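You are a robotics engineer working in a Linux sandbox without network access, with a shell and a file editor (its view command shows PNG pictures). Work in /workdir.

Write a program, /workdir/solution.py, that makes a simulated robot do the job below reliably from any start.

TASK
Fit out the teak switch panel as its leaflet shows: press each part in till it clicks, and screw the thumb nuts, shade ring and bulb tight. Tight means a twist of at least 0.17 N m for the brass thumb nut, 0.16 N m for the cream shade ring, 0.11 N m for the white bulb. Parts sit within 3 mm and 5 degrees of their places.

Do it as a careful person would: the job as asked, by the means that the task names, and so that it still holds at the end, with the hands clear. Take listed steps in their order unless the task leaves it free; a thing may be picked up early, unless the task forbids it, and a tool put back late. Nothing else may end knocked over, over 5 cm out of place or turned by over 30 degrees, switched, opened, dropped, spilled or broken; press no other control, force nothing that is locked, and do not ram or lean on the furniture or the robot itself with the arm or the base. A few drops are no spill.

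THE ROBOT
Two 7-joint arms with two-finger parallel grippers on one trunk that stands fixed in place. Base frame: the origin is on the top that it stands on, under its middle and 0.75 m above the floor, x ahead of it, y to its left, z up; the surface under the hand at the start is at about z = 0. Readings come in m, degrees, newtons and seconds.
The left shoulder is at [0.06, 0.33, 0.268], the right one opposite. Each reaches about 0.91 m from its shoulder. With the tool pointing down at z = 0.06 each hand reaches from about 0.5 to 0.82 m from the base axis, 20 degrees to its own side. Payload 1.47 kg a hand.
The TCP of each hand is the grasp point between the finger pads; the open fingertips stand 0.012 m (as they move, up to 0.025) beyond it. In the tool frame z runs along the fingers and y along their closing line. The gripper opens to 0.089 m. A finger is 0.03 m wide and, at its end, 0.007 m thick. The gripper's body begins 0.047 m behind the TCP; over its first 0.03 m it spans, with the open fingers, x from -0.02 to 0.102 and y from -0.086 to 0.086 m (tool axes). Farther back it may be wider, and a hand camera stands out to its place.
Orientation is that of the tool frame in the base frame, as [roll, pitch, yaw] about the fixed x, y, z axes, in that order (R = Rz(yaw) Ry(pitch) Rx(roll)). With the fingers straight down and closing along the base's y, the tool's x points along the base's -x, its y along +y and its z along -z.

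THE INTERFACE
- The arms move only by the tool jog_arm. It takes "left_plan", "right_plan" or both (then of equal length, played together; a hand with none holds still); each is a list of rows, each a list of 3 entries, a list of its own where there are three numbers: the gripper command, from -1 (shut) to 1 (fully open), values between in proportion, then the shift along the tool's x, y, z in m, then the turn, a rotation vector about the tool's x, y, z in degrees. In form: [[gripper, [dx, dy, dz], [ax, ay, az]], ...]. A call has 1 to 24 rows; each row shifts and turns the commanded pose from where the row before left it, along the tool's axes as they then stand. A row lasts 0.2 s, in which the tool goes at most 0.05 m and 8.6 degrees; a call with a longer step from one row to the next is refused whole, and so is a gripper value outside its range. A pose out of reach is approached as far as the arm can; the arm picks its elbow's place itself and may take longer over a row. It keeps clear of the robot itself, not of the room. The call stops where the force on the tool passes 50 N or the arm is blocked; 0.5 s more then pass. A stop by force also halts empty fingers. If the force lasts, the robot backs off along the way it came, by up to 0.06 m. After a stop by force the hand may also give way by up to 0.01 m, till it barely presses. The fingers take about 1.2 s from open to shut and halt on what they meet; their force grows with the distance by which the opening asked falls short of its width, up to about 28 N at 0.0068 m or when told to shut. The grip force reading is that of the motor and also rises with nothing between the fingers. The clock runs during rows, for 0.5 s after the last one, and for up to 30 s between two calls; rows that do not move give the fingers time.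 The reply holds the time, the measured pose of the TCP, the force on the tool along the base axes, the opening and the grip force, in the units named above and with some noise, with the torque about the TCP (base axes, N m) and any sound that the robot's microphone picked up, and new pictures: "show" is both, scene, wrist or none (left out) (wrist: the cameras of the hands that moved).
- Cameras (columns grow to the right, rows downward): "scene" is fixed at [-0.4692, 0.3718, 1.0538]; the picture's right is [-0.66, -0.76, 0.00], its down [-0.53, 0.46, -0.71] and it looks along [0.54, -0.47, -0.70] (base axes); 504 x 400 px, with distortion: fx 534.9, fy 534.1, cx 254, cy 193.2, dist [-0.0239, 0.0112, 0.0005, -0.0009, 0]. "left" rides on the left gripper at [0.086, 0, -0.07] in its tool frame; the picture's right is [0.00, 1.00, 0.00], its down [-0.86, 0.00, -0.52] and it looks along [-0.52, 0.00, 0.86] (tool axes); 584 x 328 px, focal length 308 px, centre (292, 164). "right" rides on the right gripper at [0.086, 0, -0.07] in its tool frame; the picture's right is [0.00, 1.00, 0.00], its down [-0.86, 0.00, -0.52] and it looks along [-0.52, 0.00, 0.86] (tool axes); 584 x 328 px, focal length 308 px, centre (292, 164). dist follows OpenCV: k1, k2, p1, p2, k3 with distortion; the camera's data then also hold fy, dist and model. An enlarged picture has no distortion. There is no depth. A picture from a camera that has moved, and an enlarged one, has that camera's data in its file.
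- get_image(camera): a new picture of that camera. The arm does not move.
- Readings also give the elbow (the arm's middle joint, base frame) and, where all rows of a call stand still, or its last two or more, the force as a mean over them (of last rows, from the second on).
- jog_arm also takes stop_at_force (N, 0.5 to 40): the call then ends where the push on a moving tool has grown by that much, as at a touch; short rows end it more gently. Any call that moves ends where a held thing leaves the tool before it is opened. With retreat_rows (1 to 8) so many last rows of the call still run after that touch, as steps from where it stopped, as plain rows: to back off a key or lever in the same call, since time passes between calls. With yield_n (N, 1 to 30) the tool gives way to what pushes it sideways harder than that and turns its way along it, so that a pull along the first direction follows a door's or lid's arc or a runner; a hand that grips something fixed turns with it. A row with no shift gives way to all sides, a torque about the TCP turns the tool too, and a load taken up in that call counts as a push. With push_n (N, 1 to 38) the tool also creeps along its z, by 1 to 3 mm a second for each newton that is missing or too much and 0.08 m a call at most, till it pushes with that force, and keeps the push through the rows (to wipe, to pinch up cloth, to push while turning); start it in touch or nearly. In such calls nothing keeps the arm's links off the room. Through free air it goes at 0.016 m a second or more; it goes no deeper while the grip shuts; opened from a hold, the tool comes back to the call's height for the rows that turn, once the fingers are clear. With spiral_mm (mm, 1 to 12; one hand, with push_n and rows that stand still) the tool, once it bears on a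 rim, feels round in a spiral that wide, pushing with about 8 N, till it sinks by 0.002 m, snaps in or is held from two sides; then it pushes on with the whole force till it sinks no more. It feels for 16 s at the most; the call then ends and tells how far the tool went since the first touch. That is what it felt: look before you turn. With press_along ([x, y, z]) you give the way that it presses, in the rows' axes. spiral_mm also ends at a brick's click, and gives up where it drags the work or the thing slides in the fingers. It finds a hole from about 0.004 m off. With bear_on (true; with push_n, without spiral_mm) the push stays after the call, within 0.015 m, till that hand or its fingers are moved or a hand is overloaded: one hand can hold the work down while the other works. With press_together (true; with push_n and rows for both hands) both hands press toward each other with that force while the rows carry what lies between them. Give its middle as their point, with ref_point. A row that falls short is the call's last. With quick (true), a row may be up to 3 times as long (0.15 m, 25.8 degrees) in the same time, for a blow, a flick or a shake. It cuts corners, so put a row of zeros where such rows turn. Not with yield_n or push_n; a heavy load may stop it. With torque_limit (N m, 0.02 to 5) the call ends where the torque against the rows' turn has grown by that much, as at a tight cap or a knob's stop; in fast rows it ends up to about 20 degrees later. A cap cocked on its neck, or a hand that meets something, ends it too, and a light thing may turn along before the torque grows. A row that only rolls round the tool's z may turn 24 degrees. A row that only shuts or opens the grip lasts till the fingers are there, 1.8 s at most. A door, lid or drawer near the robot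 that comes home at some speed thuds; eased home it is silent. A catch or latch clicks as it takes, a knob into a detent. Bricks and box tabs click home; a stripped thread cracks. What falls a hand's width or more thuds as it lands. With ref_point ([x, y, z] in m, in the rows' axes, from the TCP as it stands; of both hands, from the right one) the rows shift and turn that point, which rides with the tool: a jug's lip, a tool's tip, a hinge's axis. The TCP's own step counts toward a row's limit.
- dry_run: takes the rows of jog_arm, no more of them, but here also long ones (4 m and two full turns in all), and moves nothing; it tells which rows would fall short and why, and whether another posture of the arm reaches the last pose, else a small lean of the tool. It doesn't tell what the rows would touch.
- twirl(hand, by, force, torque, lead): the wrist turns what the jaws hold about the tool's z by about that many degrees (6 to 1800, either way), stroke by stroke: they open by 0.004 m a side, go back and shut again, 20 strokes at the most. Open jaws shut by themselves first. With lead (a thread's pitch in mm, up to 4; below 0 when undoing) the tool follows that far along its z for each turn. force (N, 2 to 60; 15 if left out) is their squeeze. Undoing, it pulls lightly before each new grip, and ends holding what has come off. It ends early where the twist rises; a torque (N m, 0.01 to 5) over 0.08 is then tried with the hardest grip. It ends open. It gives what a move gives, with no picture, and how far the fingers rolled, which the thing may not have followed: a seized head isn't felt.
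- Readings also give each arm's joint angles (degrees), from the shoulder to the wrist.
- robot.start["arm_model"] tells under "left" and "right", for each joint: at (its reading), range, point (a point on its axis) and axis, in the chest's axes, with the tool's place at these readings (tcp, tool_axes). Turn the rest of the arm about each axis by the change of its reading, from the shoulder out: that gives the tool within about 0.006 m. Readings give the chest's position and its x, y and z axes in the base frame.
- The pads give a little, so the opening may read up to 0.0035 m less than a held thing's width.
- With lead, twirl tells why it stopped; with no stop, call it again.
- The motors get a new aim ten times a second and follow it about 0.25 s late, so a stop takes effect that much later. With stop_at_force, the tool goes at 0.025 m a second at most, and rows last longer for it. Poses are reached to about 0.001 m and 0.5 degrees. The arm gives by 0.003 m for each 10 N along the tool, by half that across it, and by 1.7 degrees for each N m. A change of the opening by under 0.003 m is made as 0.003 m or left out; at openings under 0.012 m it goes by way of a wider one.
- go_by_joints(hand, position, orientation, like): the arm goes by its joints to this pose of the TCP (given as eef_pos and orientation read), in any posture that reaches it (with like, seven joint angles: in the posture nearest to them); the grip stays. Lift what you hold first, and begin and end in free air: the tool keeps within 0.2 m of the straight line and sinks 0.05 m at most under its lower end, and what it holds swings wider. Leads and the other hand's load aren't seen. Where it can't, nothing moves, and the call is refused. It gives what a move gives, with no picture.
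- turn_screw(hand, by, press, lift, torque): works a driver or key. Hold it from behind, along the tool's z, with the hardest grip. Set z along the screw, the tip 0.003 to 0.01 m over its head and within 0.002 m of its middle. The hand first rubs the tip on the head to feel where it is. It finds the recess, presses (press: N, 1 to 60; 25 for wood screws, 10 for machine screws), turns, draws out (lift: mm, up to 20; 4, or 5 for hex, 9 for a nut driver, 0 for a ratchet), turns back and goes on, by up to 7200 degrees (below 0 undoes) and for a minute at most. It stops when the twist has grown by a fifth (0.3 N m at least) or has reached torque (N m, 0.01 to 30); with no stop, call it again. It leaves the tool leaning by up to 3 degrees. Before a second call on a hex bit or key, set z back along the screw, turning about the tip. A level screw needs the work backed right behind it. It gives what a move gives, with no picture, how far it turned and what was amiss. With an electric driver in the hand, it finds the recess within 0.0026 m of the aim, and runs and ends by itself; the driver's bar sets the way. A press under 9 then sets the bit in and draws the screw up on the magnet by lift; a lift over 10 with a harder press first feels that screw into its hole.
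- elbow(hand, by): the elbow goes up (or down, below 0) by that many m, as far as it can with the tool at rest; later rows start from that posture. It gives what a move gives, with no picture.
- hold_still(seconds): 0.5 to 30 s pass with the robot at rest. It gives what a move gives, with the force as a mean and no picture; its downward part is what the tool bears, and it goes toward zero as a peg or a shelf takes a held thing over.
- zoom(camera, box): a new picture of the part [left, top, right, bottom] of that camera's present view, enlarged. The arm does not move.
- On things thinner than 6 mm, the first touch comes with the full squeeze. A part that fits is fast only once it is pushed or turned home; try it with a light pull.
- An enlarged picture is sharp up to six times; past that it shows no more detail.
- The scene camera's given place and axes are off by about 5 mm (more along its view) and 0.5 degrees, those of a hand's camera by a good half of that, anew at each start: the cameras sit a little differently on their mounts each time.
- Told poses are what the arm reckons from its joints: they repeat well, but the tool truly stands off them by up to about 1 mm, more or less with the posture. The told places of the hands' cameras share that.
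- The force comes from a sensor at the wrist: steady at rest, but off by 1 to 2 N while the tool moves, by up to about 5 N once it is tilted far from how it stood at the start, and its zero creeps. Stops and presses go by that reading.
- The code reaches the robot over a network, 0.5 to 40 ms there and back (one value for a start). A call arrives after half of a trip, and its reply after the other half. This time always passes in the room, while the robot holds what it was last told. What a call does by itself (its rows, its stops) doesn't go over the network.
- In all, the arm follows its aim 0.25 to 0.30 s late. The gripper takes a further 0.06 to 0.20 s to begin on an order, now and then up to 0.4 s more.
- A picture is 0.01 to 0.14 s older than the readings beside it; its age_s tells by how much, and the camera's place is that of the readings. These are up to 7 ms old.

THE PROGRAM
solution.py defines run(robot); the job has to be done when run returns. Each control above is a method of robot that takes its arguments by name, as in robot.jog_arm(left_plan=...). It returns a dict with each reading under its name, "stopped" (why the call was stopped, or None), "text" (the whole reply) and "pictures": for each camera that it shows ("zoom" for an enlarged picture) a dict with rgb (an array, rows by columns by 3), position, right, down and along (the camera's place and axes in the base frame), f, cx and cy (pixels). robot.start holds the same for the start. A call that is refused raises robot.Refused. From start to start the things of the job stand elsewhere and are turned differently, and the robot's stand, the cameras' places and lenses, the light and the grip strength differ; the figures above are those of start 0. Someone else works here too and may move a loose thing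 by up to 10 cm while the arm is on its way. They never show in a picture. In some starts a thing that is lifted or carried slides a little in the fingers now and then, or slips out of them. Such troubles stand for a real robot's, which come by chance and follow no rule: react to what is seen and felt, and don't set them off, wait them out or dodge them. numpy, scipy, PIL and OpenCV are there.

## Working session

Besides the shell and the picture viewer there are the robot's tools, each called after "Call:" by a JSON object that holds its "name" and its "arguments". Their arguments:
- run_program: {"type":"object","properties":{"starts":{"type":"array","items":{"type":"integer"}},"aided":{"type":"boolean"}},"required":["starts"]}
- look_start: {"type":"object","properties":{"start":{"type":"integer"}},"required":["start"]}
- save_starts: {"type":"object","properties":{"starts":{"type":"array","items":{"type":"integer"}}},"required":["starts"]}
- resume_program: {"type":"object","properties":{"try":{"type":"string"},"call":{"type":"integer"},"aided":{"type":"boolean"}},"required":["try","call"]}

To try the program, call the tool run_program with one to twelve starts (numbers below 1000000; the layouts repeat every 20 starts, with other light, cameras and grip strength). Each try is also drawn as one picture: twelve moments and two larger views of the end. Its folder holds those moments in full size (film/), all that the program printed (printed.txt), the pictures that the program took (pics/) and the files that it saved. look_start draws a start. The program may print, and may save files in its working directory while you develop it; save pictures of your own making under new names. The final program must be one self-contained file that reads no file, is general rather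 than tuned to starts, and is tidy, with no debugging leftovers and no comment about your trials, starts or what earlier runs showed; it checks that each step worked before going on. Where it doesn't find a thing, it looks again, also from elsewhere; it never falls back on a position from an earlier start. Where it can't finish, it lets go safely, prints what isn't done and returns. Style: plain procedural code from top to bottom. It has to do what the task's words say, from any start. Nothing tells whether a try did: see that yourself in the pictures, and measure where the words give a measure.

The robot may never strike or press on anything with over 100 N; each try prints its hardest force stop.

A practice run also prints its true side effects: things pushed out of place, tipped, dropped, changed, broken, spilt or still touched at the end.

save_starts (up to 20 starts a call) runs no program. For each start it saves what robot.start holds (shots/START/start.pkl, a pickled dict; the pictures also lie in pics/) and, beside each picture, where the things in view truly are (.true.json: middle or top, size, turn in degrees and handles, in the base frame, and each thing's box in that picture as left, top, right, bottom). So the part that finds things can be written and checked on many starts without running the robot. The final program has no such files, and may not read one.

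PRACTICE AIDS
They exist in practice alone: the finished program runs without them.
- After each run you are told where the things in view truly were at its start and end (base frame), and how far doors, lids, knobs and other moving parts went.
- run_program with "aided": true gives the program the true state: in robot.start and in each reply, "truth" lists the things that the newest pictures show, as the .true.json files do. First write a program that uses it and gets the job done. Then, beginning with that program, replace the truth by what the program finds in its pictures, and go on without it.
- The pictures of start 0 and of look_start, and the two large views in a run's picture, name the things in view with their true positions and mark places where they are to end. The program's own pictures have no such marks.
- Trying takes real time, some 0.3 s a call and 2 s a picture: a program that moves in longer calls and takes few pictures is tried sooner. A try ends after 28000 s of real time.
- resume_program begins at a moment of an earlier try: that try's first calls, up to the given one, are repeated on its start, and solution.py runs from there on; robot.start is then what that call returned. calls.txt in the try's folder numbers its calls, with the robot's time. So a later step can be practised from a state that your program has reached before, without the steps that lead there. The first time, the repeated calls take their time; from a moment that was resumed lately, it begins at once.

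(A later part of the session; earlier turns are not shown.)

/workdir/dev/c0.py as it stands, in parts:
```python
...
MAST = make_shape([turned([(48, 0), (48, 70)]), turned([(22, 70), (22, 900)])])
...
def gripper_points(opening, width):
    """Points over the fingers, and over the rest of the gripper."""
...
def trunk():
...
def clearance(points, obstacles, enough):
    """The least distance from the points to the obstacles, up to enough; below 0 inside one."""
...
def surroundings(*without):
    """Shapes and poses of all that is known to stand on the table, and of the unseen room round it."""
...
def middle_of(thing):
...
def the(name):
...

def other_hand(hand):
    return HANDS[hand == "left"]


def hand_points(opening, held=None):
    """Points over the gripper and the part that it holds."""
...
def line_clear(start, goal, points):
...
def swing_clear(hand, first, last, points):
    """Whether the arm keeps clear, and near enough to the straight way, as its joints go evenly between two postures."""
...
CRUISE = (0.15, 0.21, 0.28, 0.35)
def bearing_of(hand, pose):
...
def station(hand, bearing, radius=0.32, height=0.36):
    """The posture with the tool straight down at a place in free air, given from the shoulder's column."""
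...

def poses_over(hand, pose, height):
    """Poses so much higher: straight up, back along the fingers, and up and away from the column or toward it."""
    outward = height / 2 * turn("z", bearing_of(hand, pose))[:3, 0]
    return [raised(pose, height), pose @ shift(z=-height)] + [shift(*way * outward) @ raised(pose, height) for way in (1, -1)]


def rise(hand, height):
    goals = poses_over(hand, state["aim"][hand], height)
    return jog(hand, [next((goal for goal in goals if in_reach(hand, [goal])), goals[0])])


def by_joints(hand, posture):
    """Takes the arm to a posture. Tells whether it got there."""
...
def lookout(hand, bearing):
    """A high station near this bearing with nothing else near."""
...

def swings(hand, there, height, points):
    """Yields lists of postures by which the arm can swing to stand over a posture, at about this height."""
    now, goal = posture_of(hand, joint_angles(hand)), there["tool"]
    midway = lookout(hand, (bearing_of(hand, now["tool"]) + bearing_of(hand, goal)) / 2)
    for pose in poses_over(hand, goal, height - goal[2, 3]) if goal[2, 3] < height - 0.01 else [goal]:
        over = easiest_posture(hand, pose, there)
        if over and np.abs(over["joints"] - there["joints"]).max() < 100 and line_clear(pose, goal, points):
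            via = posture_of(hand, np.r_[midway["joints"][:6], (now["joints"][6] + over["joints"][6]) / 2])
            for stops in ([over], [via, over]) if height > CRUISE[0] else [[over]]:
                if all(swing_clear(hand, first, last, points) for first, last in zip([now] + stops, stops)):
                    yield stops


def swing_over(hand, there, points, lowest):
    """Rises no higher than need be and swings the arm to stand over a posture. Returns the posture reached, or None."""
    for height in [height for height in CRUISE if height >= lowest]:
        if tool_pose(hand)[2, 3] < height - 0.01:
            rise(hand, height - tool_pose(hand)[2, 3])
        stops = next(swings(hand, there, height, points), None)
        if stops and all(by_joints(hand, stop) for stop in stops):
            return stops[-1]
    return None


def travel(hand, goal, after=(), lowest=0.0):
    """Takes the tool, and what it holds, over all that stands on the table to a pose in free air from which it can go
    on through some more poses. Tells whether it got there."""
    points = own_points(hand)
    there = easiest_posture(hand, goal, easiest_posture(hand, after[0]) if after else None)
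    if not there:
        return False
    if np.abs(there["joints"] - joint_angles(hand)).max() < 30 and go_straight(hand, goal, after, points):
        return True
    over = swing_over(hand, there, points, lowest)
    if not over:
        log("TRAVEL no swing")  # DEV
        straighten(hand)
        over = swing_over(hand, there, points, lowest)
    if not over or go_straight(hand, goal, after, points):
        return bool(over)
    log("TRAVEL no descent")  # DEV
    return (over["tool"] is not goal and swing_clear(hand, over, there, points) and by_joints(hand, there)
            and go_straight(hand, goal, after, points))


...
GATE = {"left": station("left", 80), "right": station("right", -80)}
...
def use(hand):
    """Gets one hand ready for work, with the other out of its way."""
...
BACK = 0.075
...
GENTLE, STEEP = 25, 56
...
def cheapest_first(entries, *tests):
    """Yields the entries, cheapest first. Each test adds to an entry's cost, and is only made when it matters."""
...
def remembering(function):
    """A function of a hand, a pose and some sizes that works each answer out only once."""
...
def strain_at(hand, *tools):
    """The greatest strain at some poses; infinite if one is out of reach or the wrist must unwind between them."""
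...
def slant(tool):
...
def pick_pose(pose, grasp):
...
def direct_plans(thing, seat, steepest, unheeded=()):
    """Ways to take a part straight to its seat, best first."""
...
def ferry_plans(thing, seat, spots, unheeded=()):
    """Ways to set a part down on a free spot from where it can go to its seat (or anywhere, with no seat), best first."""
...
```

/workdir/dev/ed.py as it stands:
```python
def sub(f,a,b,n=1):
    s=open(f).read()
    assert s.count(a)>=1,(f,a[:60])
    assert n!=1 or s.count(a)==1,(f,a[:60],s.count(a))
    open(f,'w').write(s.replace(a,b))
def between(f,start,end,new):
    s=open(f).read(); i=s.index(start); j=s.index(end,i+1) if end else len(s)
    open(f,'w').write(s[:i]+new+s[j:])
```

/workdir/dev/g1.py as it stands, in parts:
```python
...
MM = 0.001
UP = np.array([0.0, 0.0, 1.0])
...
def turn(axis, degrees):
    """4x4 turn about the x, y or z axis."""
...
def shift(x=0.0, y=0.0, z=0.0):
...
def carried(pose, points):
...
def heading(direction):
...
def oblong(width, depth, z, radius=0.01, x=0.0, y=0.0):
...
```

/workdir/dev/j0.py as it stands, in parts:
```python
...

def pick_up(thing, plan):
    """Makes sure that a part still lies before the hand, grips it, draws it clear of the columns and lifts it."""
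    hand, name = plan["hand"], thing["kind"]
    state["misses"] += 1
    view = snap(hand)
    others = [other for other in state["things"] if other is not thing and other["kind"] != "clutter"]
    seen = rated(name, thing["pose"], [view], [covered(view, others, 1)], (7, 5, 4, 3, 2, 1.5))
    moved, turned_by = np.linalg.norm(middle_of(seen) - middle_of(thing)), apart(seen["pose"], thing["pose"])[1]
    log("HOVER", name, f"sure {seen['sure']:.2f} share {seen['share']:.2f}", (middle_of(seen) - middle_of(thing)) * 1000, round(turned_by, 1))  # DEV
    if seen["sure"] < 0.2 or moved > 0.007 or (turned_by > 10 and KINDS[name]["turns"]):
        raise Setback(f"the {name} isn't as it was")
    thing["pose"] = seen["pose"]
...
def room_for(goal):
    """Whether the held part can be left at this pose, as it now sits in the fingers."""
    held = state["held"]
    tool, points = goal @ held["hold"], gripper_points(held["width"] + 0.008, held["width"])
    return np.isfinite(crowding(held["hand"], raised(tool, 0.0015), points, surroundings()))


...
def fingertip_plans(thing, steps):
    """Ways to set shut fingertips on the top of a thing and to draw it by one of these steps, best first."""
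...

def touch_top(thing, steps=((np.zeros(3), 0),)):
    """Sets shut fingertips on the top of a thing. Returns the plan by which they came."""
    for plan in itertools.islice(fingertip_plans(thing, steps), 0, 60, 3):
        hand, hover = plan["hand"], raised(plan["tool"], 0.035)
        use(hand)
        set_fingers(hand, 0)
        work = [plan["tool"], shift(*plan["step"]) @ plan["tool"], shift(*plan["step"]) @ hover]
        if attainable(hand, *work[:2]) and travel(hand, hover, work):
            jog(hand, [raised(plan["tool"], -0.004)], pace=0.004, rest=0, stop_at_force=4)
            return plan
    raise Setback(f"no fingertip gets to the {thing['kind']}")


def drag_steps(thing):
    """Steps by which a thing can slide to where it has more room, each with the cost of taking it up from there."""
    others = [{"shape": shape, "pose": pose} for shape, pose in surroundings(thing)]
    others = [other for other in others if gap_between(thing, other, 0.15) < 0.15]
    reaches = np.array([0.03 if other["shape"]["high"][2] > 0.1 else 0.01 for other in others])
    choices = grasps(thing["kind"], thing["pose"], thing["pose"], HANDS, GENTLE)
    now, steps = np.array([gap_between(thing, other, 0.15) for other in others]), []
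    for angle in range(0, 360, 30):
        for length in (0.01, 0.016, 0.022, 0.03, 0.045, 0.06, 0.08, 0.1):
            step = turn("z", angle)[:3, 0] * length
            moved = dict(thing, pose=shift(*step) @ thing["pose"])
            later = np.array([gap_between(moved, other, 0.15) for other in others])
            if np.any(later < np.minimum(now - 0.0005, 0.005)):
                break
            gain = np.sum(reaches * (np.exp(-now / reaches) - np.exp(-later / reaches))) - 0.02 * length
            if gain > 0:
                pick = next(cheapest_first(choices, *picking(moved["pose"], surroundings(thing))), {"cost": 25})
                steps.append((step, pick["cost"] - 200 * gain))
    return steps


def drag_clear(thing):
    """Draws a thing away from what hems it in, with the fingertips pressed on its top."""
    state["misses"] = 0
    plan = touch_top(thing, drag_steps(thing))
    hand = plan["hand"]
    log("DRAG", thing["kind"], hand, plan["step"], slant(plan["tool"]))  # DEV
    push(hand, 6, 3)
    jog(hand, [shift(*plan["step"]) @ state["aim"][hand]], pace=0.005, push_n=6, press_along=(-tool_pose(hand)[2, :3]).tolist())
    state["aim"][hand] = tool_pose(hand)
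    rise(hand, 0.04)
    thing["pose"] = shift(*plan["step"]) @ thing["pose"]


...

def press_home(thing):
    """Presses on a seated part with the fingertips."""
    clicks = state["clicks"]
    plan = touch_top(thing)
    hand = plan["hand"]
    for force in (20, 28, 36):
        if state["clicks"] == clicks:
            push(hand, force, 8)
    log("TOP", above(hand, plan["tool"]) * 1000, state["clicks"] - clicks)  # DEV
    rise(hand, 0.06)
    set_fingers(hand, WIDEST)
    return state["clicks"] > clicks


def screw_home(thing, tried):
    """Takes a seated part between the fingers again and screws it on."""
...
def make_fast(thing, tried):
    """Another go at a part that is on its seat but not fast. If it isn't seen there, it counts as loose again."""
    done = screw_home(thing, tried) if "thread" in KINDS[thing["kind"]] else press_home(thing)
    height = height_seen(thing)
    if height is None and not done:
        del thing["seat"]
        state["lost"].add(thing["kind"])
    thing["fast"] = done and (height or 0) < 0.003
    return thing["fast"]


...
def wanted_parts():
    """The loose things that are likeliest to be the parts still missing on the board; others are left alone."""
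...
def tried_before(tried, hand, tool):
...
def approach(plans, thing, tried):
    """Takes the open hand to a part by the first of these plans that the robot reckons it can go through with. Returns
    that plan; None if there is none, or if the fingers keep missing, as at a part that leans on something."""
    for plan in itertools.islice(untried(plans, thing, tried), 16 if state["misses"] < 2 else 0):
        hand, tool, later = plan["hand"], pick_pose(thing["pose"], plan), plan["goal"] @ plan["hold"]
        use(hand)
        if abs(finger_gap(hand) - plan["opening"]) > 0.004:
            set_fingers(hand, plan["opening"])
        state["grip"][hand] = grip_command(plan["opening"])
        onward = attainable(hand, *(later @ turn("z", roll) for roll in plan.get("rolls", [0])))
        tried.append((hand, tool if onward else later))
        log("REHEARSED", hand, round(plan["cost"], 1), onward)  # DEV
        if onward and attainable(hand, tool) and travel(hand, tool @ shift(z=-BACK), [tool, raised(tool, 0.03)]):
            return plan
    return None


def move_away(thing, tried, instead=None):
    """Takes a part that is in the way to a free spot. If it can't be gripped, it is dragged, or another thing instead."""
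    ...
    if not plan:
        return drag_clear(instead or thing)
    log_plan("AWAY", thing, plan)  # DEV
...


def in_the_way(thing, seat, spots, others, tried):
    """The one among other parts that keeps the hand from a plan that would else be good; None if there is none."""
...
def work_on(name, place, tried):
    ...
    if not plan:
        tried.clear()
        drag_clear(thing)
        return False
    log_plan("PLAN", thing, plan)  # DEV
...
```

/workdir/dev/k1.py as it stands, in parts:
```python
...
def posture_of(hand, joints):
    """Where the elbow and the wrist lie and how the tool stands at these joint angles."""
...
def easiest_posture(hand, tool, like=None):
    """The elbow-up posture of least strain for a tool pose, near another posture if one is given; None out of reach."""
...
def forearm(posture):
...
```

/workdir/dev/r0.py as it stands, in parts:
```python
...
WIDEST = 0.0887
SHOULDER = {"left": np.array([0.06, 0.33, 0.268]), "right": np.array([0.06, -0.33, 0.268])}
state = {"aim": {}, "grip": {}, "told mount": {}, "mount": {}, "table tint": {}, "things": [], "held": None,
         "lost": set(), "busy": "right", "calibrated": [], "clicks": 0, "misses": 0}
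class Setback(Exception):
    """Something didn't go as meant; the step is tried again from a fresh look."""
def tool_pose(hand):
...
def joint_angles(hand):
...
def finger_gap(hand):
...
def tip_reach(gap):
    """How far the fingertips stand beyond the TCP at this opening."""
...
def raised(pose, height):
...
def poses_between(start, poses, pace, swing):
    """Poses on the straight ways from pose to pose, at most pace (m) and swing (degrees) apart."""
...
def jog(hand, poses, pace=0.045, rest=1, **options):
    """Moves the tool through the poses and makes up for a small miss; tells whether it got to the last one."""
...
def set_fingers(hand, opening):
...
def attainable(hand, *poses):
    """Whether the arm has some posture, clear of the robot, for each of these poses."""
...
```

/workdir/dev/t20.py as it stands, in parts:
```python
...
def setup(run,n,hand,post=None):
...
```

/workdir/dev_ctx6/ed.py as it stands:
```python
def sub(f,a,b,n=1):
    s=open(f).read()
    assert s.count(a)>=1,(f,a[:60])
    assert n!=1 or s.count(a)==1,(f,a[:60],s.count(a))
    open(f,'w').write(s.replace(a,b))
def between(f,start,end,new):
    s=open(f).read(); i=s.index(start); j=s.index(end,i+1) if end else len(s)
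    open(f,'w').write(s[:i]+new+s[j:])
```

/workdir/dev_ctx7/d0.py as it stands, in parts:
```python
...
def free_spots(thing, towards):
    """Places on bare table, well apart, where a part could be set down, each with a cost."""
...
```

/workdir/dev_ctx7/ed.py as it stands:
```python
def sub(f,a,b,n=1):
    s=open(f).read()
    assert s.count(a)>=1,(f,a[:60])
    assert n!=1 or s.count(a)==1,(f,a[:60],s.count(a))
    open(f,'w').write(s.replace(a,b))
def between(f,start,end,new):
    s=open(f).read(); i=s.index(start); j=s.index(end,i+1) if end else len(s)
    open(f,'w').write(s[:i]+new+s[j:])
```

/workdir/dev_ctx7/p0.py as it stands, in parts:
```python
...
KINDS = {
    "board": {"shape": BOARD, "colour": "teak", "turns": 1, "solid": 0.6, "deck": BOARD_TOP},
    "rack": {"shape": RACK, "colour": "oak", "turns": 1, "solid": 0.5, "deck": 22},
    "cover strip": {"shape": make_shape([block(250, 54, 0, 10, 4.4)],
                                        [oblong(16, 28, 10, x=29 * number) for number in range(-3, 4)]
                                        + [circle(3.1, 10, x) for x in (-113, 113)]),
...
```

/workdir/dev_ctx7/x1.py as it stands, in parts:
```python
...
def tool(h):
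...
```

```bash
cd /workdir/dev; cp -r /workdir/dev /workdir/dev_ctx8; grep -n "crowding(" *.py | grep -v "^t[0-9]\|^x" | cut -c1-170; sed -n 110,222p l0.py; grep -n "def free_spots" -A32 d0.py
```

```text
c0.py:98:def crowding(hand, tool, points, obstacles):
c0.py:423:        return min((crowding(hand, tool, gripper_points(span + spare, width), obstacles) + 0.003 / spare, span + spare)
c0.py:435:    room = remembering(lambda hand, tool, width: crowding(hand, tool, gripper_points(width + 0.008, width), obstacles))
c0_old.py:62:def crowding(hand, tool, points, obstacles):
c0_old.py:161:        more, plan["opening"] = min((crowding(hand, plan["pick"], gripper_points(span + spare, width), around), span + spare)
c0_old.py:164:            more += crowding(hand, plan["goal"] @ plan["hold"], gripper_points(width + 0.008, width), later)
j0.py:73:    return np.isfinite(crowding(held["hand"], raised(tool, 0.0015), points, surroundings()))
j0.py:138:    room = remembering(lambda hand, tool: strain_at(hand, tool) + crowding(hand, tool, gripper_points(0, 0), obstacles))
l0.py:36:        return 8 * hidden.mean() + crowding(option["hand"], option["tool"], gripper_points(WIDEST, WIDEST), obstacles)
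    views = [view_from(hand, tool, 0.2) for tool in sorted(tools, key=lambda tool: posture_at(hand, tool)["joints"][6])]
    views = [view for view in views if view]
    if len(views) >= 3 and fit_mount(hand, views + [view for view in overviews if view["hand"] == hand]):
        state["calibrated"].append(hand)
        for view in overviews:
            view["camera"] = view["tool"] @ state["mount"][view["hand"]]


def explained(views):
    """The table's cells that known things hide in any of the views."""
    return np.any([from_above(view, sum(silhouette(view, *item) for item in surroundings())) for view in views], 0)


def take_stock(views, zone):
    """Replaces what is known of the loose things in a zone of the table by what these views show."""
    def inside(thing):
        return zone[footprint(thing)].mean() > 0.5 if footprint(thing).any() else False

    bare = seen_as("table", views)
    forget([thing for thing in loose_parts() if inside(thing)])
    doubtful = [thing for thing in state["things"] if thing["kind"] == "clutter" and inside(thing)]
    forget(doubtful)
    find_parts(views, zone)
    clear = bare | grown(explained(views), 2)
    state["things"] += [thing for thing in doubtful if clear[footprint(thing)].mean() < 0.6]
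    state["bare"] |= bare


def mark_clutter(views):
    """Adds what is neither table nor a known thing as a thing to keep clear of; a wide one may also be tall."""
    seen = np.any([from_above(view, view["open"]) for view in views], 0)
    unknown = seen & state["top"] & ~state["bare"] & ~grown(explained(views), 3)
    for places in patches(grown(grown(unknown, -1), 1), 0.00012):
        height = 0.16 if len(places) * CELL ** 2 > 0.002 else 0.03
        state["things"].append(clutter(np.vstack([places, places + height * UP]), "clutter"))


def survey():
    """Finds the table's edge, the stands, the board and all that lies about, and calibrates the cameras."""
    views = survey_views()
    if not views:
        raise Setback("the table can't be looked at")
    state["bare"] = seen_as("table", views)
    state["top"] = table_top(state["bare"])
    stands = find_stands(seen_as("white", views) & ~state["bare"] & state["top"])
    board = find_flat("board", views)
    if not board:
        raise Setback("the board isn't to be seen")
    state["things"] = [dict(board, seat=np.eye(4))] + stands
    for hand in HANDS[::-1]:
        calibrate(hand, views)
    if not state["calibrated"]:
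        raise Setback("no camera could be calibrated")
    state["things"] += [thing for thing in (find_flat("rack", views), find_flat("cover strip", views)) if thing]
    take_stock(views, work_zone())
    mark_clutter(views)


def work_zone():
    return state["top"] & (np.abs(CELLS[..., 1] - the("board")["pose"][1, 3]) < 0.66)


def look_at(place, distance=0.22):
    """Takes a fresh look at what lies round a place. Returns the view."""
    view = view_of(place, distance)
    for thing in state["things"]:
        if thing["kind"] in ("rack", "cover strip") and "seat" not in thing and shows(view, thing, 20):
            seen = rated(thing["kind"], thing["pose"], [view], [~view["open"]], (6, 4, 3, 2, 1.5, 1))
            thing.update(seen if seen["sure"] > 0.3 else {"sure": 0.0})
    take_stock([view], near_cells(place, 0.42 * distance) & grown(from_above(view, view["open"]), -3) & state["top"]
               | near_cells(place, 0.04))
    return view


def fit_board(view, reaches):
    """Follows the board, with what sits on it, to where a view shows it. Returns the share of their edges seen."""
    fixed = [thing for thing in state["things"] if "seat" in thing]
    posed = free_pose(BOARD, fixed[0]["pose"], (5, 5, 0, 0, 0, 1))
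    hiding = view["robot"] + [(thing["shape"], thing["pose"]) for thing in fixed + loose_parts()]
    if state["held"]:
        hiding.append((dict(state["held"]["thing"]["shape"], halo=MM), view["tool"] @ inverse(state["held"]["hold"])))
    amounts, share, _ = fit_edges([(thing["shape"], view, hiding) for thing in fixed],
                                  lambda amounts: [posed(amounts) @ thing["seat"] for thing in fixed], 3, reaches)
    log("BOARD", (amounts * [5, 5, 1]).round(2), round(share, 2))  # DEV
    if share > 0.3:
        move_board(posed(amounts))
    return share


def move_board(pose):
    for thing in state["things"]:
        if "seat" in thing:
            thing["pose"] = pose @ thing["seat"]


def fit_held(view):
    """Finds how the held part really sits between the fingers. Returns the share of its edges seen."""
    held = state["held"]
    shape, pose = held["thing"]["shape"], view["tool"] @ inverse(held["hold"])
    spread = (3, 0.7, 1.5, 2 if held["thing"]["kind"] == "bulb" else 0, 2.5, 0)
    fits = []
    for along, deeper, pitch in [(0, 0, 0), *itertools.product((0, -5, 5), (0, 5), (0, -14, 14, -28, 28))]:
        slid = view["tool"] @ shift(along * MM, 0, deeper * MM + 0.01) @ turn("y", pitch) @ shift(z=-0.01)
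        fits.append(fit_shape(shape, slid @ inverse(held["hold"]), [view], spread, axes=view["tool"],
                              reaches=(6, 5, 4, 3, 2, 1.5, 1, 1)))
        if fits[0][1] > 0.5:
            break
    middle = shift(*shape["middle"])
    best, share, _ = max(fits, key=lambda fit: fit[1] - np.dot(apart(fit[0] @ middle, pose @ middle), (12, 0.003)))
    step = pose_step(inverse(view["tool"]) @ best @ shift(*shape["middle"]) @ inverse(inverse(view["tool"]) @ pose @ shift(*shape["middle"])))  # DEV
    log("HELD", held["thing"]["kind"], (carried(inverse(view["tool"]) @ best, shape["middle"]) - carried(inverse(held["hold"]), shape["middle"])).round(5) * 1000, np.degrees(step[3:]).round(1), round(share, 2), len(fits))  # DEV
    held["hold"] = inverse(best) @ view["tool"]
    return share
286:def free_spots(thing, towards):
287-    """Places on bare table, well apart, where a part could be set down, each with a cost."""
288-    free = state["bare"] & state["top"] & (CELLS[..., 0] > 0.1) & (CELLS[..., 0] < 0.56)
289-    free = grown(grown(free, 1), -1)
290-    for other in state["things"]:
291-        free &= ~footprint(other) if other is not thing else True
292-    room = cv2.distanceTransform(np.pad(free, 1).astype(np.uint8), cv2.DIST_L2, 3)[1:-1, 1:-1] * CELL
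293-    room -= thing["shape"]["radius"]
294-    awkward = np.min([np.abs(np.linalg.norm(CELLS[..., :2] - SHOULDER[hand][:2], axis=2) - 0.36) for hand in HANDS], 0)
295-    cost = 3 * np.exp(-room / 0.025) + (awkward / 0.15) ** 2 + 2 * np.linalg.norm(CELLS[..., :2] - towards[:2], axis=2)
296-    cost[(room < 0.008) | near_cells(middle_of(thing), 0.03)] = np.inf
297-    spots = []
298-    while len(spots) < 12 and np.isfinite(cost.min()):
299-        cell = np.unravel_index(cost.argmin(), cost.shape)
300-        spots.append((CELLS[cell], cost[cell]))
301-        cost[near_cells(CELLS[cell], 0.08)] = np.inf
302-    return spots
```

```bash
cd /workdir/dev; python3 - <<'E'
from ed import *
between('c0.py','def crowding(','def other_hand','''def berth(hand, tool, opening):
    """By how much a hand stays outside what the robot keeps free round the columns, their feet and the waiting arm's
    shoulder. Each ball on the gripper has its least distance from the cores of these."""
    half = opening / MM / 2
    balls = [(x, side * (half + 3), 18, 74) for x in (-8, 8) for side in (1, -1)]
    balls += [(0, side * (half / 2 + 51), -46, 73) for side in (1, -1)]
    balls = np.array(balls + [(0, 0, -79, 114), (0, 0, -114, 123), (0, 0, -200, 116), (88, 0, -78, 85)]) * MM
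    cores = [[(x - back, y, 0), (x + front, y, height)] for x, y, _ in SHOULDER.values()
             for back, front, height in ((0, 0, 0.31), (0.037, 0.017, 0.068))]
    boss = SHOULDER[other_hand(hand)] * [1, 1.11, 1] + [0.045, 0, 0]
    cores = np.array(cores + [[boss - 0.08 * UP, boss]])
    places = carried(tool, balls[:, :3])[:, None]
    return (np.linalg.norm(places - np.clip(places, cores[:, 0], cores[:, 1]), axis=2) - balls[:, 3:]).min()


def crowding(hand, tool, opening, width, obstacles):
    """The cost of standing at this pose, the fingers opened round a thing of some width: 0 with room all round,
    infinite where something would be hit or where the robot keeps its hands from itself."""
    spare = berth(hand, tool, opening)
    posture = easiest_posture(hand, tool) if spare > -0.002 else None
    if posture is None:
        return np.inf
    fingers, bulk = (carried(tool, points) for points in gripper_points(opening, width))
    arm = forearm(posture)
    near = clearance(fingers, obstacles, 0.008)
    far = min(clearance(bulk, obstacles, 0.04), bulk[:, 2].min(), arm[:, 2].min() - 0.06,
              clearance(arm, obstacles[3:], 0.1) - 0.06, np.linalg.norm(arm[:, :2], axis=1).min() - 0.06)
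    if near < 0.0008 or fingers[:, 2].min() < 0.001 or far < 0.004:
        return np.inf
    return 4 * np.exp(-near / 0.0015) + 3 * np.exp(-far / 0.012) + 5 * np.exp(-spare / 0.007)


''')
sub('c0.py','crowding(hand, tool, gripper_points(span + spare, width), obstacles)','crowding(hand, tool, span + spare, width, obstacles)')
sub('c0.py','crowding(hand, tool, gripper_points(width + 0.008, width), obstacles)','crowding(hand, tool, width + 0.008, width, obstacles)')
sub('j0.py','''    tool, points = goal @ held["hold"], gripper_points(held["width"] + 0.008, held["width"])
    return np.isfinite(crowding(held["hand"], raised(tool, 0.0015), points, surroundings()))''','''    tool = raised(goal @ held["hold"], 0.0015)
    return np.isfinite(crowding(held["hand"], tool, held["width"] + 0.008, held["width"], surroundings()))''')
sub('j0.py','crowding(hand, tool, gripper_points(0, 0), obstacles)','crowding(hand, tool, 0, 0, obstacles)')
sub('l0.py','crowding(option["hand"], option["tool"], gripper_points(WIDEST, WIDEST), obstacles)','crowding(option["hand"], option["tool"], WIDEST, WIDEST, obstacles)')
E
cat > t23.py <<'E'
from t20 import *
def show(run,n,name,xy,place):
    setup(run,n,'right'); th=near(name,xy); print(run,name,middle_of(th),round(heading(th['pose'][:,0])))
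    seat=the('board')['pose']@shift(*np.array(place)*MM)
    for tag,gen in (('direct',direct_plans(th,seat,GENTLE)),('ferry',ferry_plans(th,seat,free_spots(th,seat[:3,3])))):
      seen=[]
      for p in itertools.islice(gen,400):
        h=p['hand']; tool=pick_pose(th['pose'],p)
        if tried_before(seen,h,tool): continue
        seen.append((h,tool))
        if len(seen)>5: break
        setup2(h); goal=tool@shift(z=-BACK); there=easiest_posture(h,goal,easiest_posture(h,tool)); pts=hand_points(p['opening'])
        print(' ',tag,h,round(p['cost'],1),'slant',round(slant(tool)),'to',round(heading(-tool[:,2])),'w',p['width'],'a',p['askew'],'berth',round(berth(h,tool,p['opening'])*1000),there['joints'].round(),[bool(next(swings(h,there,z,pts),None)) for z in CRUISE])
    st=drag_steps(th)
    for p in itertools.islice(fingertip_plans(th,st),0,9,3): print('  drag',p['hand'],round(p['cost'],1),p['step'],round(slant(p['tool'])),round(heading(-p['tool'][:,2])),round(berth(p['hand'],p['tool'],0)*1000))
def setup2(hand):
    post=GATE[hand]; state['reading']={hand+'_joint angles':post['joints'],hand+'_finger_gap':0.03}; state['aim'][hand]=post['tool']; state['grip'][hand]=-0.3
if __name__=='__main__':
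    show('036_start16',15,'red module',[0.05,-0.24],(-117,-45,15))
    show('036_start13',74,'thumb nut',[0.086,-0.25],(83,-45,56))
    show('036_start110',105,'knob',[0.16,-0.33],(134,-45,45.5))
E
time OMP_NUM_THREADS=1 python3 t23.py
```

```text
036_start16 red module [ 0.053 -0.242  0.022] 49
  ferry right 9.1 slant 32 to 139 w 0.024 a 0 berth 4 [127. -29.  -3. 164.  -8.  77.  -9.] [False, False, False, False]
  ferry right 10.0 slant 40 to 139 w 0.024 a 0 berth 5 [134. -16.  -7. 157.  -9.  78.  -6.] [False, False, False, False]
  ferry right 10.5 slant 45 to 139 w 0.024 a 0 berth 6 [ 88. -10.  40. 153.  -3.  79. 168.] [False, False, False, False]
  ferry right 11.3 slant 55 to 139 w 0.024 a 0 berth 7 [-147.   51.  -82.  143.   24.   92.  135.] [False, False, False, False]
  ferry left 11.4 slant 55 to 139 w 0.024 a 0 berth 7 [133.  21. -19. 128. -77.  47. 138.] [False, True, False, False]
  drag right 11.0 [-0.1  0.   0. ] 30 90 1
  drag right 11.2 [-0.069  0.04   0.   ] 30 90 1
  drag right 11.6 [-0.052  0.03   0.   ] 30 90 1
036_start13 thumb nut [ 0.086 -0.251  0.009] 0
036_start110 knob [ 0.16  -0.331  0.01 ] 0
  drag right 13.0 [-0.  -0.1  0. ] 30 -60 0
  drag right 18.1 [ 0.023 -0.039  0.   ] 30 -60 0
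  drag right 18.7 [-0.    -0.045  0.   ] 30 -60 0
real	0m40.998s
user	0m40.399s
sys	0m0.203s
```

```bash
cd /workdir/dev; python3 - <<'E'
from ed import *
between('j0.py','def fingertip_plans(','def touch_top','''def fingertip_plans(thing, steps):
    """Ways to set shut fingertips on the top of a thing and to draw it by one of these steps without tipping it, best
    first."""
    obstacles = surroundings(thing)
    points = carried(thing["pose"], thing["shape"]["points"])
    centre = np.r_[middle_of(thing)[:2], points[:, 2].max()]
    top, foot = (points[np.abs(points[:, 2] - level) < 1.5 * MM] - centre for level in (centre[2], points[:, 2].min()))
    room = remembering(lambda hand, tool: strain_at(hand, tool) + crowding(hand, tool, 0, 0, obstacles))
    leans = [(0, 0, 0), *itertools.product((10, 20, 30, 40, 50), range(0, 360, 45), (0, 0.4))]
    plans = []
    for bearing, (tilt, roll, aside) in itertools.product(range(0, 360, 30), leans):
        axes, back = turn("z", bearing) @ turn("y", tilt) @ turn("z", roll) @ turn("x", 180), turn("z", bearing)[:3, 0]
        corners = carried(axes, oblong(28, 12, tip_reach(0) / MM))
        corners = corners[corners[:, 2] < corners[:, 2].min() + MM]
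        moved = aside * (top @ back).max() * back - corners.mean(0)
        for step, cost in steps:
            if step.any():
                lever = (foot @ step).max() - max((top @ step).min(), ((corners + moved) @ step).min())
                cost += min(20, (np.ptp(points[:, 2]) * np.linalg.norm(step) / max(lever, 1e-9)) ** 2)
            plans += [{"hand": hand, "tool": shift(*(centre + moved)) @ axes, "step": step,
                       "cost": cost + (tilt / 20) ** 2 + 4 * aside + (hand != state["busy"])} for hand in state["calibrated"]]
    return cheapest_first(plans, lambda plan: room(plan["hand"], raised(plan["tool"], 0.002)),
                          lambda plan: room(plan["hand"], shift(*plan["step"]) @ raised(plan["tool"], 0.002)))


''')
E
cat >> t23.py <<'E'
    show('036_start110',15,'knob',[0.16,-0.33],(134,-45,45.5))
E
time OMP_NUM_THREADS=1 python3 t23.py | grep -v "ferry right.*139"
```

```text
036_start16 red module [ 0.053 -0.242  0.022] 49
  ferry left 11.4 slant 55 to 139 w 0.024 a 0 berth 7 [133.  21. -19. 128. -77.  47. 138.] [False, True, False, False]
  drag right 8.5 [-0.05   0.087  0.   ] 40 60 7
  drag right 9.0 [0.  0.1 0. ] 40 60 7
  drag right 9.1 [-0.1  0.   0. ] 40 90 11
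036_start13 thumb nut [ 0.086 -0.251  0.009] 0
  drag right 8.4 [0.069 0.04  0.   ] 40 90 7
  drag right 8.6 [0.069 0.04  0.   ] 40 90 2
  drag right 9.1 [0.04  0.069 0.   ] 40 90 2
036_start110 knob [ 0.16  -0.331  0.01 ] 0
  drag right 12.0 [-0.  -0.1  0. ] 30 -60 2
  drag right 12.8 [-0.  -0.1  0. ] 40 -60 0
  drag right 13.4 [-0.   -0.08  0.  ] 30 -60 2
036_start110 knob [ 0.16  -0.331  0.01 ] 0
  drag left 8.4 [0.  0.1 0. ] 30 0 5
  drag right 9.2 [0.  0.1 0. ] 30 0 5
  drag left 9.3 [0.   0.08 0.  ] 30 30 6
real	1m3.699s
user	1m3.461s
sys	0m0.193s
```

```bash
cd /workdir/dev; python3 - <<'E'
from ed import *
between('c0.py','def poses_over(','def rise(','''def poses_over(hand, pose, height):
    """Poses so much higher: straight up, back along the fingers, and up and away from either column or toward its own."""
    own, other = (height / 2 * turn("z", bearing_of(side, pose))[:3, 0] for side in (hand, other_hand(hand)))
    return [raised(pose, height), pose @ shift(z=-height)] + [shift(*way) @ raised(pose, height) for way in (own, other, -own)]


''')
between('c0.py','def swings(','def travel(','''def swings(hand, there, height, points):
    """Yields lists of postures by which the arm can swing to stand over a posture, at about this height."""
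    now, goal, gap = posture_of(hand, joint_angles(hand)), there["tool"], finger_gap(hand)
    midway = lookout(hand, (bearing_of(hand, now["tool"]) + bearing_of(hand, goal)) / 2)
    for pose in poses_over(hand, goal, height - goal[2, 3]) if goal[2, 3] < height - 0.01 else [goal]:
        over = easiest_posture(hand, pose, there)
        spare = [berth(hand, step, gap) for step in poses_between(goal, [goal, pose], 0.02, 8)]
        if (over and np.abs(over["joints"] - there["joints"]).max() < 100 and min(spare) > min(0.003, spare[0] - 0.001)
                and line_clear(pose, goal, points)):
            via = posture_of(hand, np.r_[midway["joints"][:6], (now["joints"][6] + over["joints"][6]) / 2])
            for stops in ([over], [via, over]) if height > CRUISE[0] else [[over]]:
                if all(swing_clear(hand, first, last, points) for first, last in zip([now] + stops, stops)):
                    yield stops


def swing_over(hand, there, points, lowest):
    """Rises no higher than need be and swings the arm to stand over a posture. Returns the posture reached, or None."""
    for height in [height for height in CRUISE if height >= lowest]:
        if tool_pose(hand)[2, 3] < height - 0.01:
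            rise(hand, height - tool_pose(hand)[2, 3])
        for stops in itertools.islice(swings(hand, there, height, points), 3):
            if by_joints(hand, stops[0]):
                if len(stops) == 1 or by_joints(hand, stops[1]):
                    return stops[-1]
                break
    return None


''')
sub('c0.py','''    return 4 * np.exp(-near / 0.0015) + 3 * np.exp(-far / 0.012) + 5 * np.exp(-spare / 0.007)
''','''    behind = max(0, 0.02 - posture["wrist"][0]) * (abs(posture["wrist"][1]) < SHOULDER["left"][1])
    return 4 * np.exp(-near / 0.0015) + 3 * np.exp(-far / 0.012) + 5 * np.exp(-spare / 0.007) + 60 * behind
''')
between('j0.py','def touch_top(','def drag_steps','''def touch_top(thing, tried, steps=((np.zeros(3), 0),)):
    """Sets shut fingertips on the top of a thing. Returns the plan by which they came."""
    plans = (plan for plan in fingertip_plans(thing, steps) if not tried_before(tried, plan["hand"], plan["tool"]))
    for plan in itertools.islice(plans, 16):
        hand, near = plan["hand"], raised(plan["tool"], 0.008)
        use(hand)
        set_fingers(hand, 0)
        work = [near @ shift(z=-0.035), near, plan["tool"], shift(*plan["step"]) @ plan["tool"]]
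        if attainable(hand, *work) and travel(hand, work[0], work[1:]) and jog(hand, [near], rest=0):
            jog(hand, [raised(plan["tool"], -0.004)], pace=0.004, rest=0, stop_at_force=4)
            return plan
        tried.append((hand, plan["tool"]))
    raise Setback(f"no fingertip gets to the {thing['kind']}")


''')
sub('j0.py','''def drag_clear(thing):''','''def drag_clear(thing, tried):''')
sub('j0.py','plan = touch_top(thing, drag_steps(thing))','plan = touch_top(thing, tried, drag_steps(thing))')
sub('j0.py','return drag_clear(instead or thing)','return drag_clear(instead or thing, tried)')
sub('j0.py','''        tried.clear()
        drag_clear(thing)
''','''        drag_clear(thing, tried)
        tried.clear()
''')
sub('j0.py','def press_home(thing):','def press_home(thing, tried):')
sub('j0.py','plan = touch_top(thing)\n','plan = touch_top(thing, tried)\n')
sub('j0.py','screw_home(thing, tried) if "thread" in KINDS[thing["kind"]] else press_home(thing)','(screw_home if "thread" in KINDS[thing["kind"]] else press_home)(thing, tried)')
sub('j0.py','''            if np.any(later < np.minimum(now - 0.0005, 0.005)):
''','''            if np.any(later < np.minimum(now - 0.0005, 0.005)) or (step[0] < 0 and middle_of(moved)[0] < 0.05):
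''')
sub('j0.py','''        onward = attainable(hand, *(later @ turn("z", roll) for roll in plan.get("rolls", [0])))
''','''        onward = attainable(hand, raised(later, 0.05), *(later @ turn("z", roll) for roll in plan.get("rolls", [0])))
''')
sub('j0.py','''    pick_up(thing, plan)
    if plan["seating"]:
        return install''','''    pick_up(thing, plan)
    tried.append((plan["hand"], plan["goal"] @ plan["hold"]))
    if plan["seating"]:
        return install''')
E
cat > t24.py <<'E'
from t23 import *
setup('036_start16',15,'right'); th=near('red module',[0.05,-0.24]); seat=the('board')['pose']@shift(-0.117,-0.045,0.015)
others=[o for o in wanted_parts() if o is not th]; spots=free_spots(th,seat[:3,3])
for p in itertools.islice(ferry_plans(th,seat,spots,others),0,60,12): t=pick_pose(th['pose'],p); print(p['hand'],round(p['cost'],1),round(slant(t)),round(heading(-t[:,2])),p['width'],p['askew'],berth(p['hand'],t,p['opening']))
h=in_the_way(th,seat,spots,others,[]); print(h and h['kind'])
E
time OMP_NUM_THREADS=1 python3 t24.py
```

```text
right 11.6 32 139 0.024 0 0.004306105942809682
right 11.9 32 139 0.024 0 0.004306105942809682
right 12.1 32 139 0.024 0 0.004306105942809682
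right 12.3 32 139 0.024 0 0.004306105942809682
right 12.6 32 139 0.024 0 0.004306105942809682
None
real	0m6.129s
user	0m5.960s
sys	0m0.075s
```

```bash
cd /workdir/dev; python3 - <<'E'
from ed import *
sub('c0.py','''    midway = lookout(hand, (bearing_of(hand, now["tool"]) + bearing_of(hand, goal)) / 2)
''','''    midway = lookout(hand, (bearing_of(hand, now["tool"]) + bearing_of(hand, goal)) / 2)
    tucked = [station(hand, bearing_of(hand, pose), 0.19) for pose in (now["tool"], goal)]
''')
sub('c0.py','''            via = posture_of(hand, np.r_[midway["joints"][:6], (now["joints"][6] + over["joints"][6]) / 2])
            for stops in ([over], [via, over]) if height > CRUISE[0] else [[over]]:
                if all(''','''            for vias in ([], [midway], [midway, tucked[1]], [tucked[0], midway]) if height > CRUISE[0] else [[]]:
                rolls = np.linspace(now["joints"][6], over["joints"][6], len(vias) + 2)[1:]
                stops = [posture_of(hand, np.r_[via["joints"][:6], roll]) for via, roll in zip(vias, rolls)] + [over]
                if all(''')
sub('c0.py','''                if len(stops) == 1 or by_joints(hand, stops[1]):
''','''                if all(by_joints(hand, stop) for stop in stops[1:]):
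''')
E
cat > t24.py <<'E'
from t23 import *
print(station('right',116,0.19)['joints'])
show('036_start16',15,'red module',[0.05,-0.24],(-117,-45,15))
E
time OMP_NUM_THREADS=1 python3 t24.py
```

```text
[116.    -55.61    0.    136.6     0.     99.011   0.   ]
036_start16 red module [ 0.053 -0.242  0.022] 49
  ferry right 11.7 slant 32 to 139 w 0.024 a 0 berth 4 [127. -29.  -3. 164.  -8.  77.  -9.] [False, False, False, False]
  ferry right 14.0 slant 40 to 139 w 0.024 a 0 berth 5 [134. -16.  -7. 157.  -9.  78.  -6.] [False, False, False, False]
  ferry right 16.0 slant 45 to 139 w 0.024 a 0 berth 6 [ 88. -10.  40. 153.  -3.  79. 168.] [False, True, True, False]
  ferry left 16.6 slant 55 to 139 w 0.024 a 0 berth 7 [133.  21. -19. 128. -77.  47. 138.] [False, True, False, False]
  ferry right 20.9 slant 55 to 139 w 0.024 a 0 berth 7 [-147.   51.  -82.  143.   24.   92.  135.] [False, False, False, False]
  drag right 9.0 [0.  0.1 0. ] 40 60 7
  drag right 10.3 [0.   0.06 0.  ] 40 60 7
  drag right 10.8 [0.  0.1 0. ] 50 60 9
real	0m22.742s
user	0m22.562s
sys	0m0.106s
```

```bash
cd /workdir/dev; cat > t24.py <<'E'
from t23 import *
setup('036_start16',15,'right'); th=near('red module',[0.05,-0.24]); seat=the('board')['pose']@shift(-0.117,-0.045,0.015)
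p=next(ferry_plans(th,seat,free_spots(th,seat[:3,3]))); h='right'; tool=pick_pose(th['pose'],p); goal=tool@shift(z=-BACK); there=easiest_posture(h,goal,easiest_posture(h,tool)); pts=hand_points(p['opening'])
def why(first,last):
    stages=[posture_of(h,j) for j in np.linspace(first['joints'],last['joints'],30)]; places=np.array([s['tool'][:3,3] for s in stages]); straight=np.linspace(places[0],places[-1],40)
    return swing_clear(h,first,last,pts),round(np.linalg.norm(places[:,None]-straight,axis=2).min(1).max(),2),round(min(clearance(carried(s['tool'],pts),[(MAST,np.eye(4))],0.1) for s in stages),3),round(min(clearance(carried(s['tool'],pts),trunk()[1:],0.1) for s in stages),3)
now=GATE[h]; mid=lookout(h,20); print(goal[:3,3],bearing_of(h,goal))
for z in (0.21,0.28):
  for pose in poses_over(h,goal,z-goal[2,3]):
    over=easiest_posture(h,pose,there)
    if not over: print('x'); continue
    print(pose[:3,3],over['joints'].round(),line_clear(pose,goal,pts),round(berth(h,pose,0.03),3),why(mid,station(h,116,0.19)),why(station(h,116,0.19),over),why(mid,over))
E
time OMP_NUM_THREADS=1 python3 t24.py
```

```text
[ 0.005 -0.201  0.114] 112.87805126727936
[ 0.005 -0.201  0.21 ] [126. -39.  -0. 153.  -7.  97. -12.] True 0.044 (False, 0.09, -0.01, 0.093) (True, 0.01, 0.056, 0.037) (False, 0.1, -0.016, 0.037)
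[-0.033 -0.167  0.195] [129. -27.  -1. 147.  -6.  91.  -9.] True 0.093 (False, 0.09, -0.01, 0.093) (True, 0.02, 0.055, 0.084) (False, 0.11, -0.02, 0.087)
[-0.013 -0.156  0.21 ] [127. -28.  -3. 146.  -9.  93. -12.] True 0.092 (False, 0.09, -0.01, 0.093) (True, 0.01, 0.046, 0.083) (False, 0.1, -0.019, 0.085)
[ 0.001 -0.249  0.21 ] [132. -48.   1. 158.  -2. 102.  -6.] True 0.008 (False, 0.09, -0.01, 0.093) (False, 0.02, 0.056, 0.002) (False, 0.12, 0.002, 0.002)
[ 0.024 -0.245  0.21 ] [130. -52.  -1. 160.  -6. 104.  -9.] True -0.004 (False, 0.09, -0.01, 0.093) (False, 0.01, 0.056, -0.01) (False, 0.11, 0.015, -0.01)
[ 0.005 -0.201  0.28 ] [128. -41.  -2. 143.  -7. 109. -12.] True 0.044 (False, 0.09, -0.01, 0.093) (True, 0.01, 0.056, 0.037) (False, 0.09, -0.012, 0.037)
[-0.061 -0.143  0.255] [130. -22.  -1. 134.  -5. 100.  -9.] True 0.129 (False, 0.09, -0.01, 0.093) (True, 0.01, 0.05, 0.091) (False, 0.11, -0.021, 0.1)
[-0.027 -0.124  0.28 ] [124. -24.  -1. 131.  -9. 103. -15.] True 0.127 (False, 0.09, -0.01, 0.093) (True, 0.0, 0.023, 0.093) (False, 0.09, -0.021, 0.1)
[-0.003 -0.283  0.28 ] [134. -54.   5. 149.   2. 117.  -3.] True -0.011 (False, 0.09, -0.01, 0.093) (False, 0.01, 0.056, -0.017) (False, 0.13, 0.01, -0.017)
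[ 0.038 -0.277  0.28 ] [130. -59.   1. 151.  -4. 120.  -9.] True -0.038 (False, 0.09, -0.01, 0.093) (False, 0.01, 0.056, -0.045) (False, 0.11, 0.036, -0.045)
real	0m3.660s
user	0m3.610s
sys	0m0.044s
```

```bash
cd /workdir/dev; python3 - <<'E'
from ed import *
sub('c0.py','''    midway = lookout(hand, (bearing_of(hand, now["tool"]) + bearing_of(hand, goal)) / 2)
    tucked = [station(hand, bearing_of(hand, pose), 0.19) for pose in (now["tool"], goal)]
''','''    bearings = np.linspace(bearing_of(hand, now["tool"]), bearing_of(hand, goal), 3)
    routes = [[], [lookout(hand, bearings[1])], [station(hand, bearing, 0.16) for bearing in bearings]]
''')
sub('c0.py','''            for vias in ([], [midway], [midway, tucked[1]], [tucked[0], midway]) if height > CRUISE[0] else [[]]:
''','''            for vias in routes if height > CRUISE[0] else [[]]:
''')
E
cat > t24.py <<'E'
from t23 import *
print([station('right',b,0.16) and station('right',b,0.16)['joints'].round() for b in (-179,-172,-130,0,116,170,179)])
show('036_start16',15,'red module',[0.05,-0.24],(-117,-45,15))
E
time OMP_NUM_THREADS=1 python3 t24.py
```

```text
[array([-142.,  -65.,  -14.,  138.,  -13.,  107.,   27.]), array([-143.,  -64.,  -11.,  138.,  -11.,  105.,   21.]), array([-126.,  -61.,   -2.,  138.,   -2.,  103.,    3.]), array([ -0., -61.,   0., 138.,   0., 103.,   0.]), array([116., -61.,   0., 138.,   0., 103.,   0.]), array([141., -64.,  11., 138.,  11., 105., -21.]), array([142., -65.,  14., 138.,  13., 107., -27.])]
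036_start16 red module [ 0.053 -0.242  0.022] 49
  ferry right 11.7 slant 32 to 139 w 0.024 a 0 berth 4 [127. -29.  -3. 164.  -8.  77.  -9.] [False, True, True, True]
  ferry right 14.0 slant 40 to 139 w 0.024 a 0 berth 5 [134. -16.  -7. 157.  -9.  78.  -6.] [False, True, True, True]
  ferry right 16.0 slant 45 to 139 w 0.024 a 0 berth 6 [ 88. -10.  40. 153.  -3.  79. 168.] [False, True, True, True]
  ferry left 16.6 slant 55 to 139 w 0.024 a 0 berth 7 [133.  21. -19. 128. -77.  47. 138.] [False, True, False, False]
  ferry right 20.9 slant 55 to 139 w 0.024 a 0 berth 7 [-147.   51.  -82.  143.   24.   92.  135.] [False, False, False, False]
  drag right 9.0 [0.  0.1 0. ] 40 60 7
  drag right 10.3 [0.   0.06 0.  ] 40 60 7
  drag right 10.8 [0.  0.1 0. ] 50 60 9
real	0m20.933s
user	0m20.709s
sys	0m0.104s
```

```bash
cd /workdir/runs; awk '/===== \(.night/{f=1} f' 036_start14/log.txt | grep -v "^SHOT\|^SPOT\|^BOARD\|go_" | cut -c1-170 | grep -v "^  t" | head -40; grep -n "knob" 036_start110/calls.txt | head -2; grep -n "===== ('knob" -B2 036_start110/log.txt | cut -c1-80; awk '$0~/ 16[23][0-9]\.[0-9]/' 036_start110/calls.txt | head -12 | cut -c1-100
```

```text
===== ('night light', (26, 38, 29.5)) 1797 86
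LOOK night light [0.388 0.124 0.018] [('night light', 0.66, 0.0, [1.0, -0.0, 0.0], [])]
REHEARSED left 10.3 True
TRAVEL no swing
REHEARSED left 11.2 True
PLAN night light left seat False c11.2 w26 o42 s0/0 a0 [0.388 0.124 0.018] [0.402 0.136 0.018]
HOVER night light sure 0.63 share 0.74 [0.059 0.028 0.   ] 0.9
HELD night light [-1.   -0.09 -0.34] [-0.   0.6 -0. ] 0.74 1
LOOK night light [0.375 0.151 0.018] [('night light', 0.67, 0.0, [1.0, -1.0, 0.0], [])]
REHEARSED right 9.2 True
JOINTS REFUSED it found no way there; nothing moved
   dry 3 right hand would fall short: row 1, 2, 3 (row 1: the arm would meet the other arm; short by 0.167 m and 0.0 degrees; another posture of the arm reaches the last 
TRAVEL no descent
REHEARSED right 10.8 True
PLAN night light right seat False c10.8 w26 o42 s0/0 a0 [0.376 0.15  0.018] [0.372 0.13  0.018]
HOVER night light sure 0.64 share 0.76 [0.161 0.052 0.   ] 0.8
HELD night light [-0.42 -0.12  0.04] [0. 1. 0.] 0.75 1
LOOK night light [0.345 0.145 0.018] [('night light', 0.64, 0.0, [0.0, 0.0, 0.0], [])]
REHEARSED right 8.8 True
TRAVEL no swing
REHEARSED right 10.7 True
PLAN night light right seat False c10.7 w26 o42 s0/0 a0 [0.345 0.145 0.018] [0.405 0.136 0.018]
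HOVER night light sure 0.68 share 0.81 [0.137 0.037 0.   ] 1.0
HELD night light [-1.03  0.02  0.69] [-0.  -0.7  0. ] 0.82 1
LOOK night light [0.378 0.151 0.018] [('night light', 0.44, 0.0, [-1.0, -1.0, 0.0], [])]
REHEARSED right 10.8 True
PLAN night light right seat False c10.8 w26 o42 s0/0 a0 [0.377 0.15  0.018] [0.429 0.187 0.018]
HOVER night light sure 0.66 share 0.78 [0.615 1.129 0.   ] 4.4
HELD night light [-0.76 -0.07  0.68] [ 0. -1. -0.] 0.85 1
LOOK night light [0.402 0.202 0.018] [('night light', 0.66, 0.0, [-1.0, 1.0, 0.0], [])]
REHEARSED right 8.8 True
TRAVEL no swing
REHEARSED right 10.9 True
PLAN night light right seat False c10.9 w26 o42 s0/0 a0 [0.401 0.203 0.018] [0.269 0.133 0.018]
HOVER night light sure 0.67 share 0.79 [ 0.426 -0.191  0.   ] 0.0
HELD night light [-0.43 -0.05  0.47] [-0. -1.  0.] 0.78 1
LOOK night light [0.3   0.133 0.018] [('night light', 0.65, 0.0, [1.0, 0.0, 0.0], [])]
REHEARSED right 8.8 True
PLAN night light right seat True c8.8 w26 o42 s50/40 a0 [0.301 0.133 0.018] [ 0.315 -0.175  0.029]
HOVER night light sure 0.72 share 0.86 [0.06  0.049 0.   ] 0.2
1233-BOARD [ 0.12  0.04 -0.02] 0.68
1234-SEEN bulb [(0.1, 0.74), (0.4, 0.73), (5.1, 0.33), (9.5, 0.26)]
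1235:===== ('knob', (134, -45, 45.5)) 1630 65
1036 1627.2 s twirl
1037 1628.4 s jog_arm
1038 1628.4 s dry_run
1039 1629.6 s jog_arm
1040 1630.4 s jog_arm
1041 1630.4 s zoom
1042 1634.0 s go_by_joints
1043 1634.0 s dry_run
1044 1635.0 s jog_arm
1045 1635.8 s jog_arm
1046 1635.9 s zoom
```

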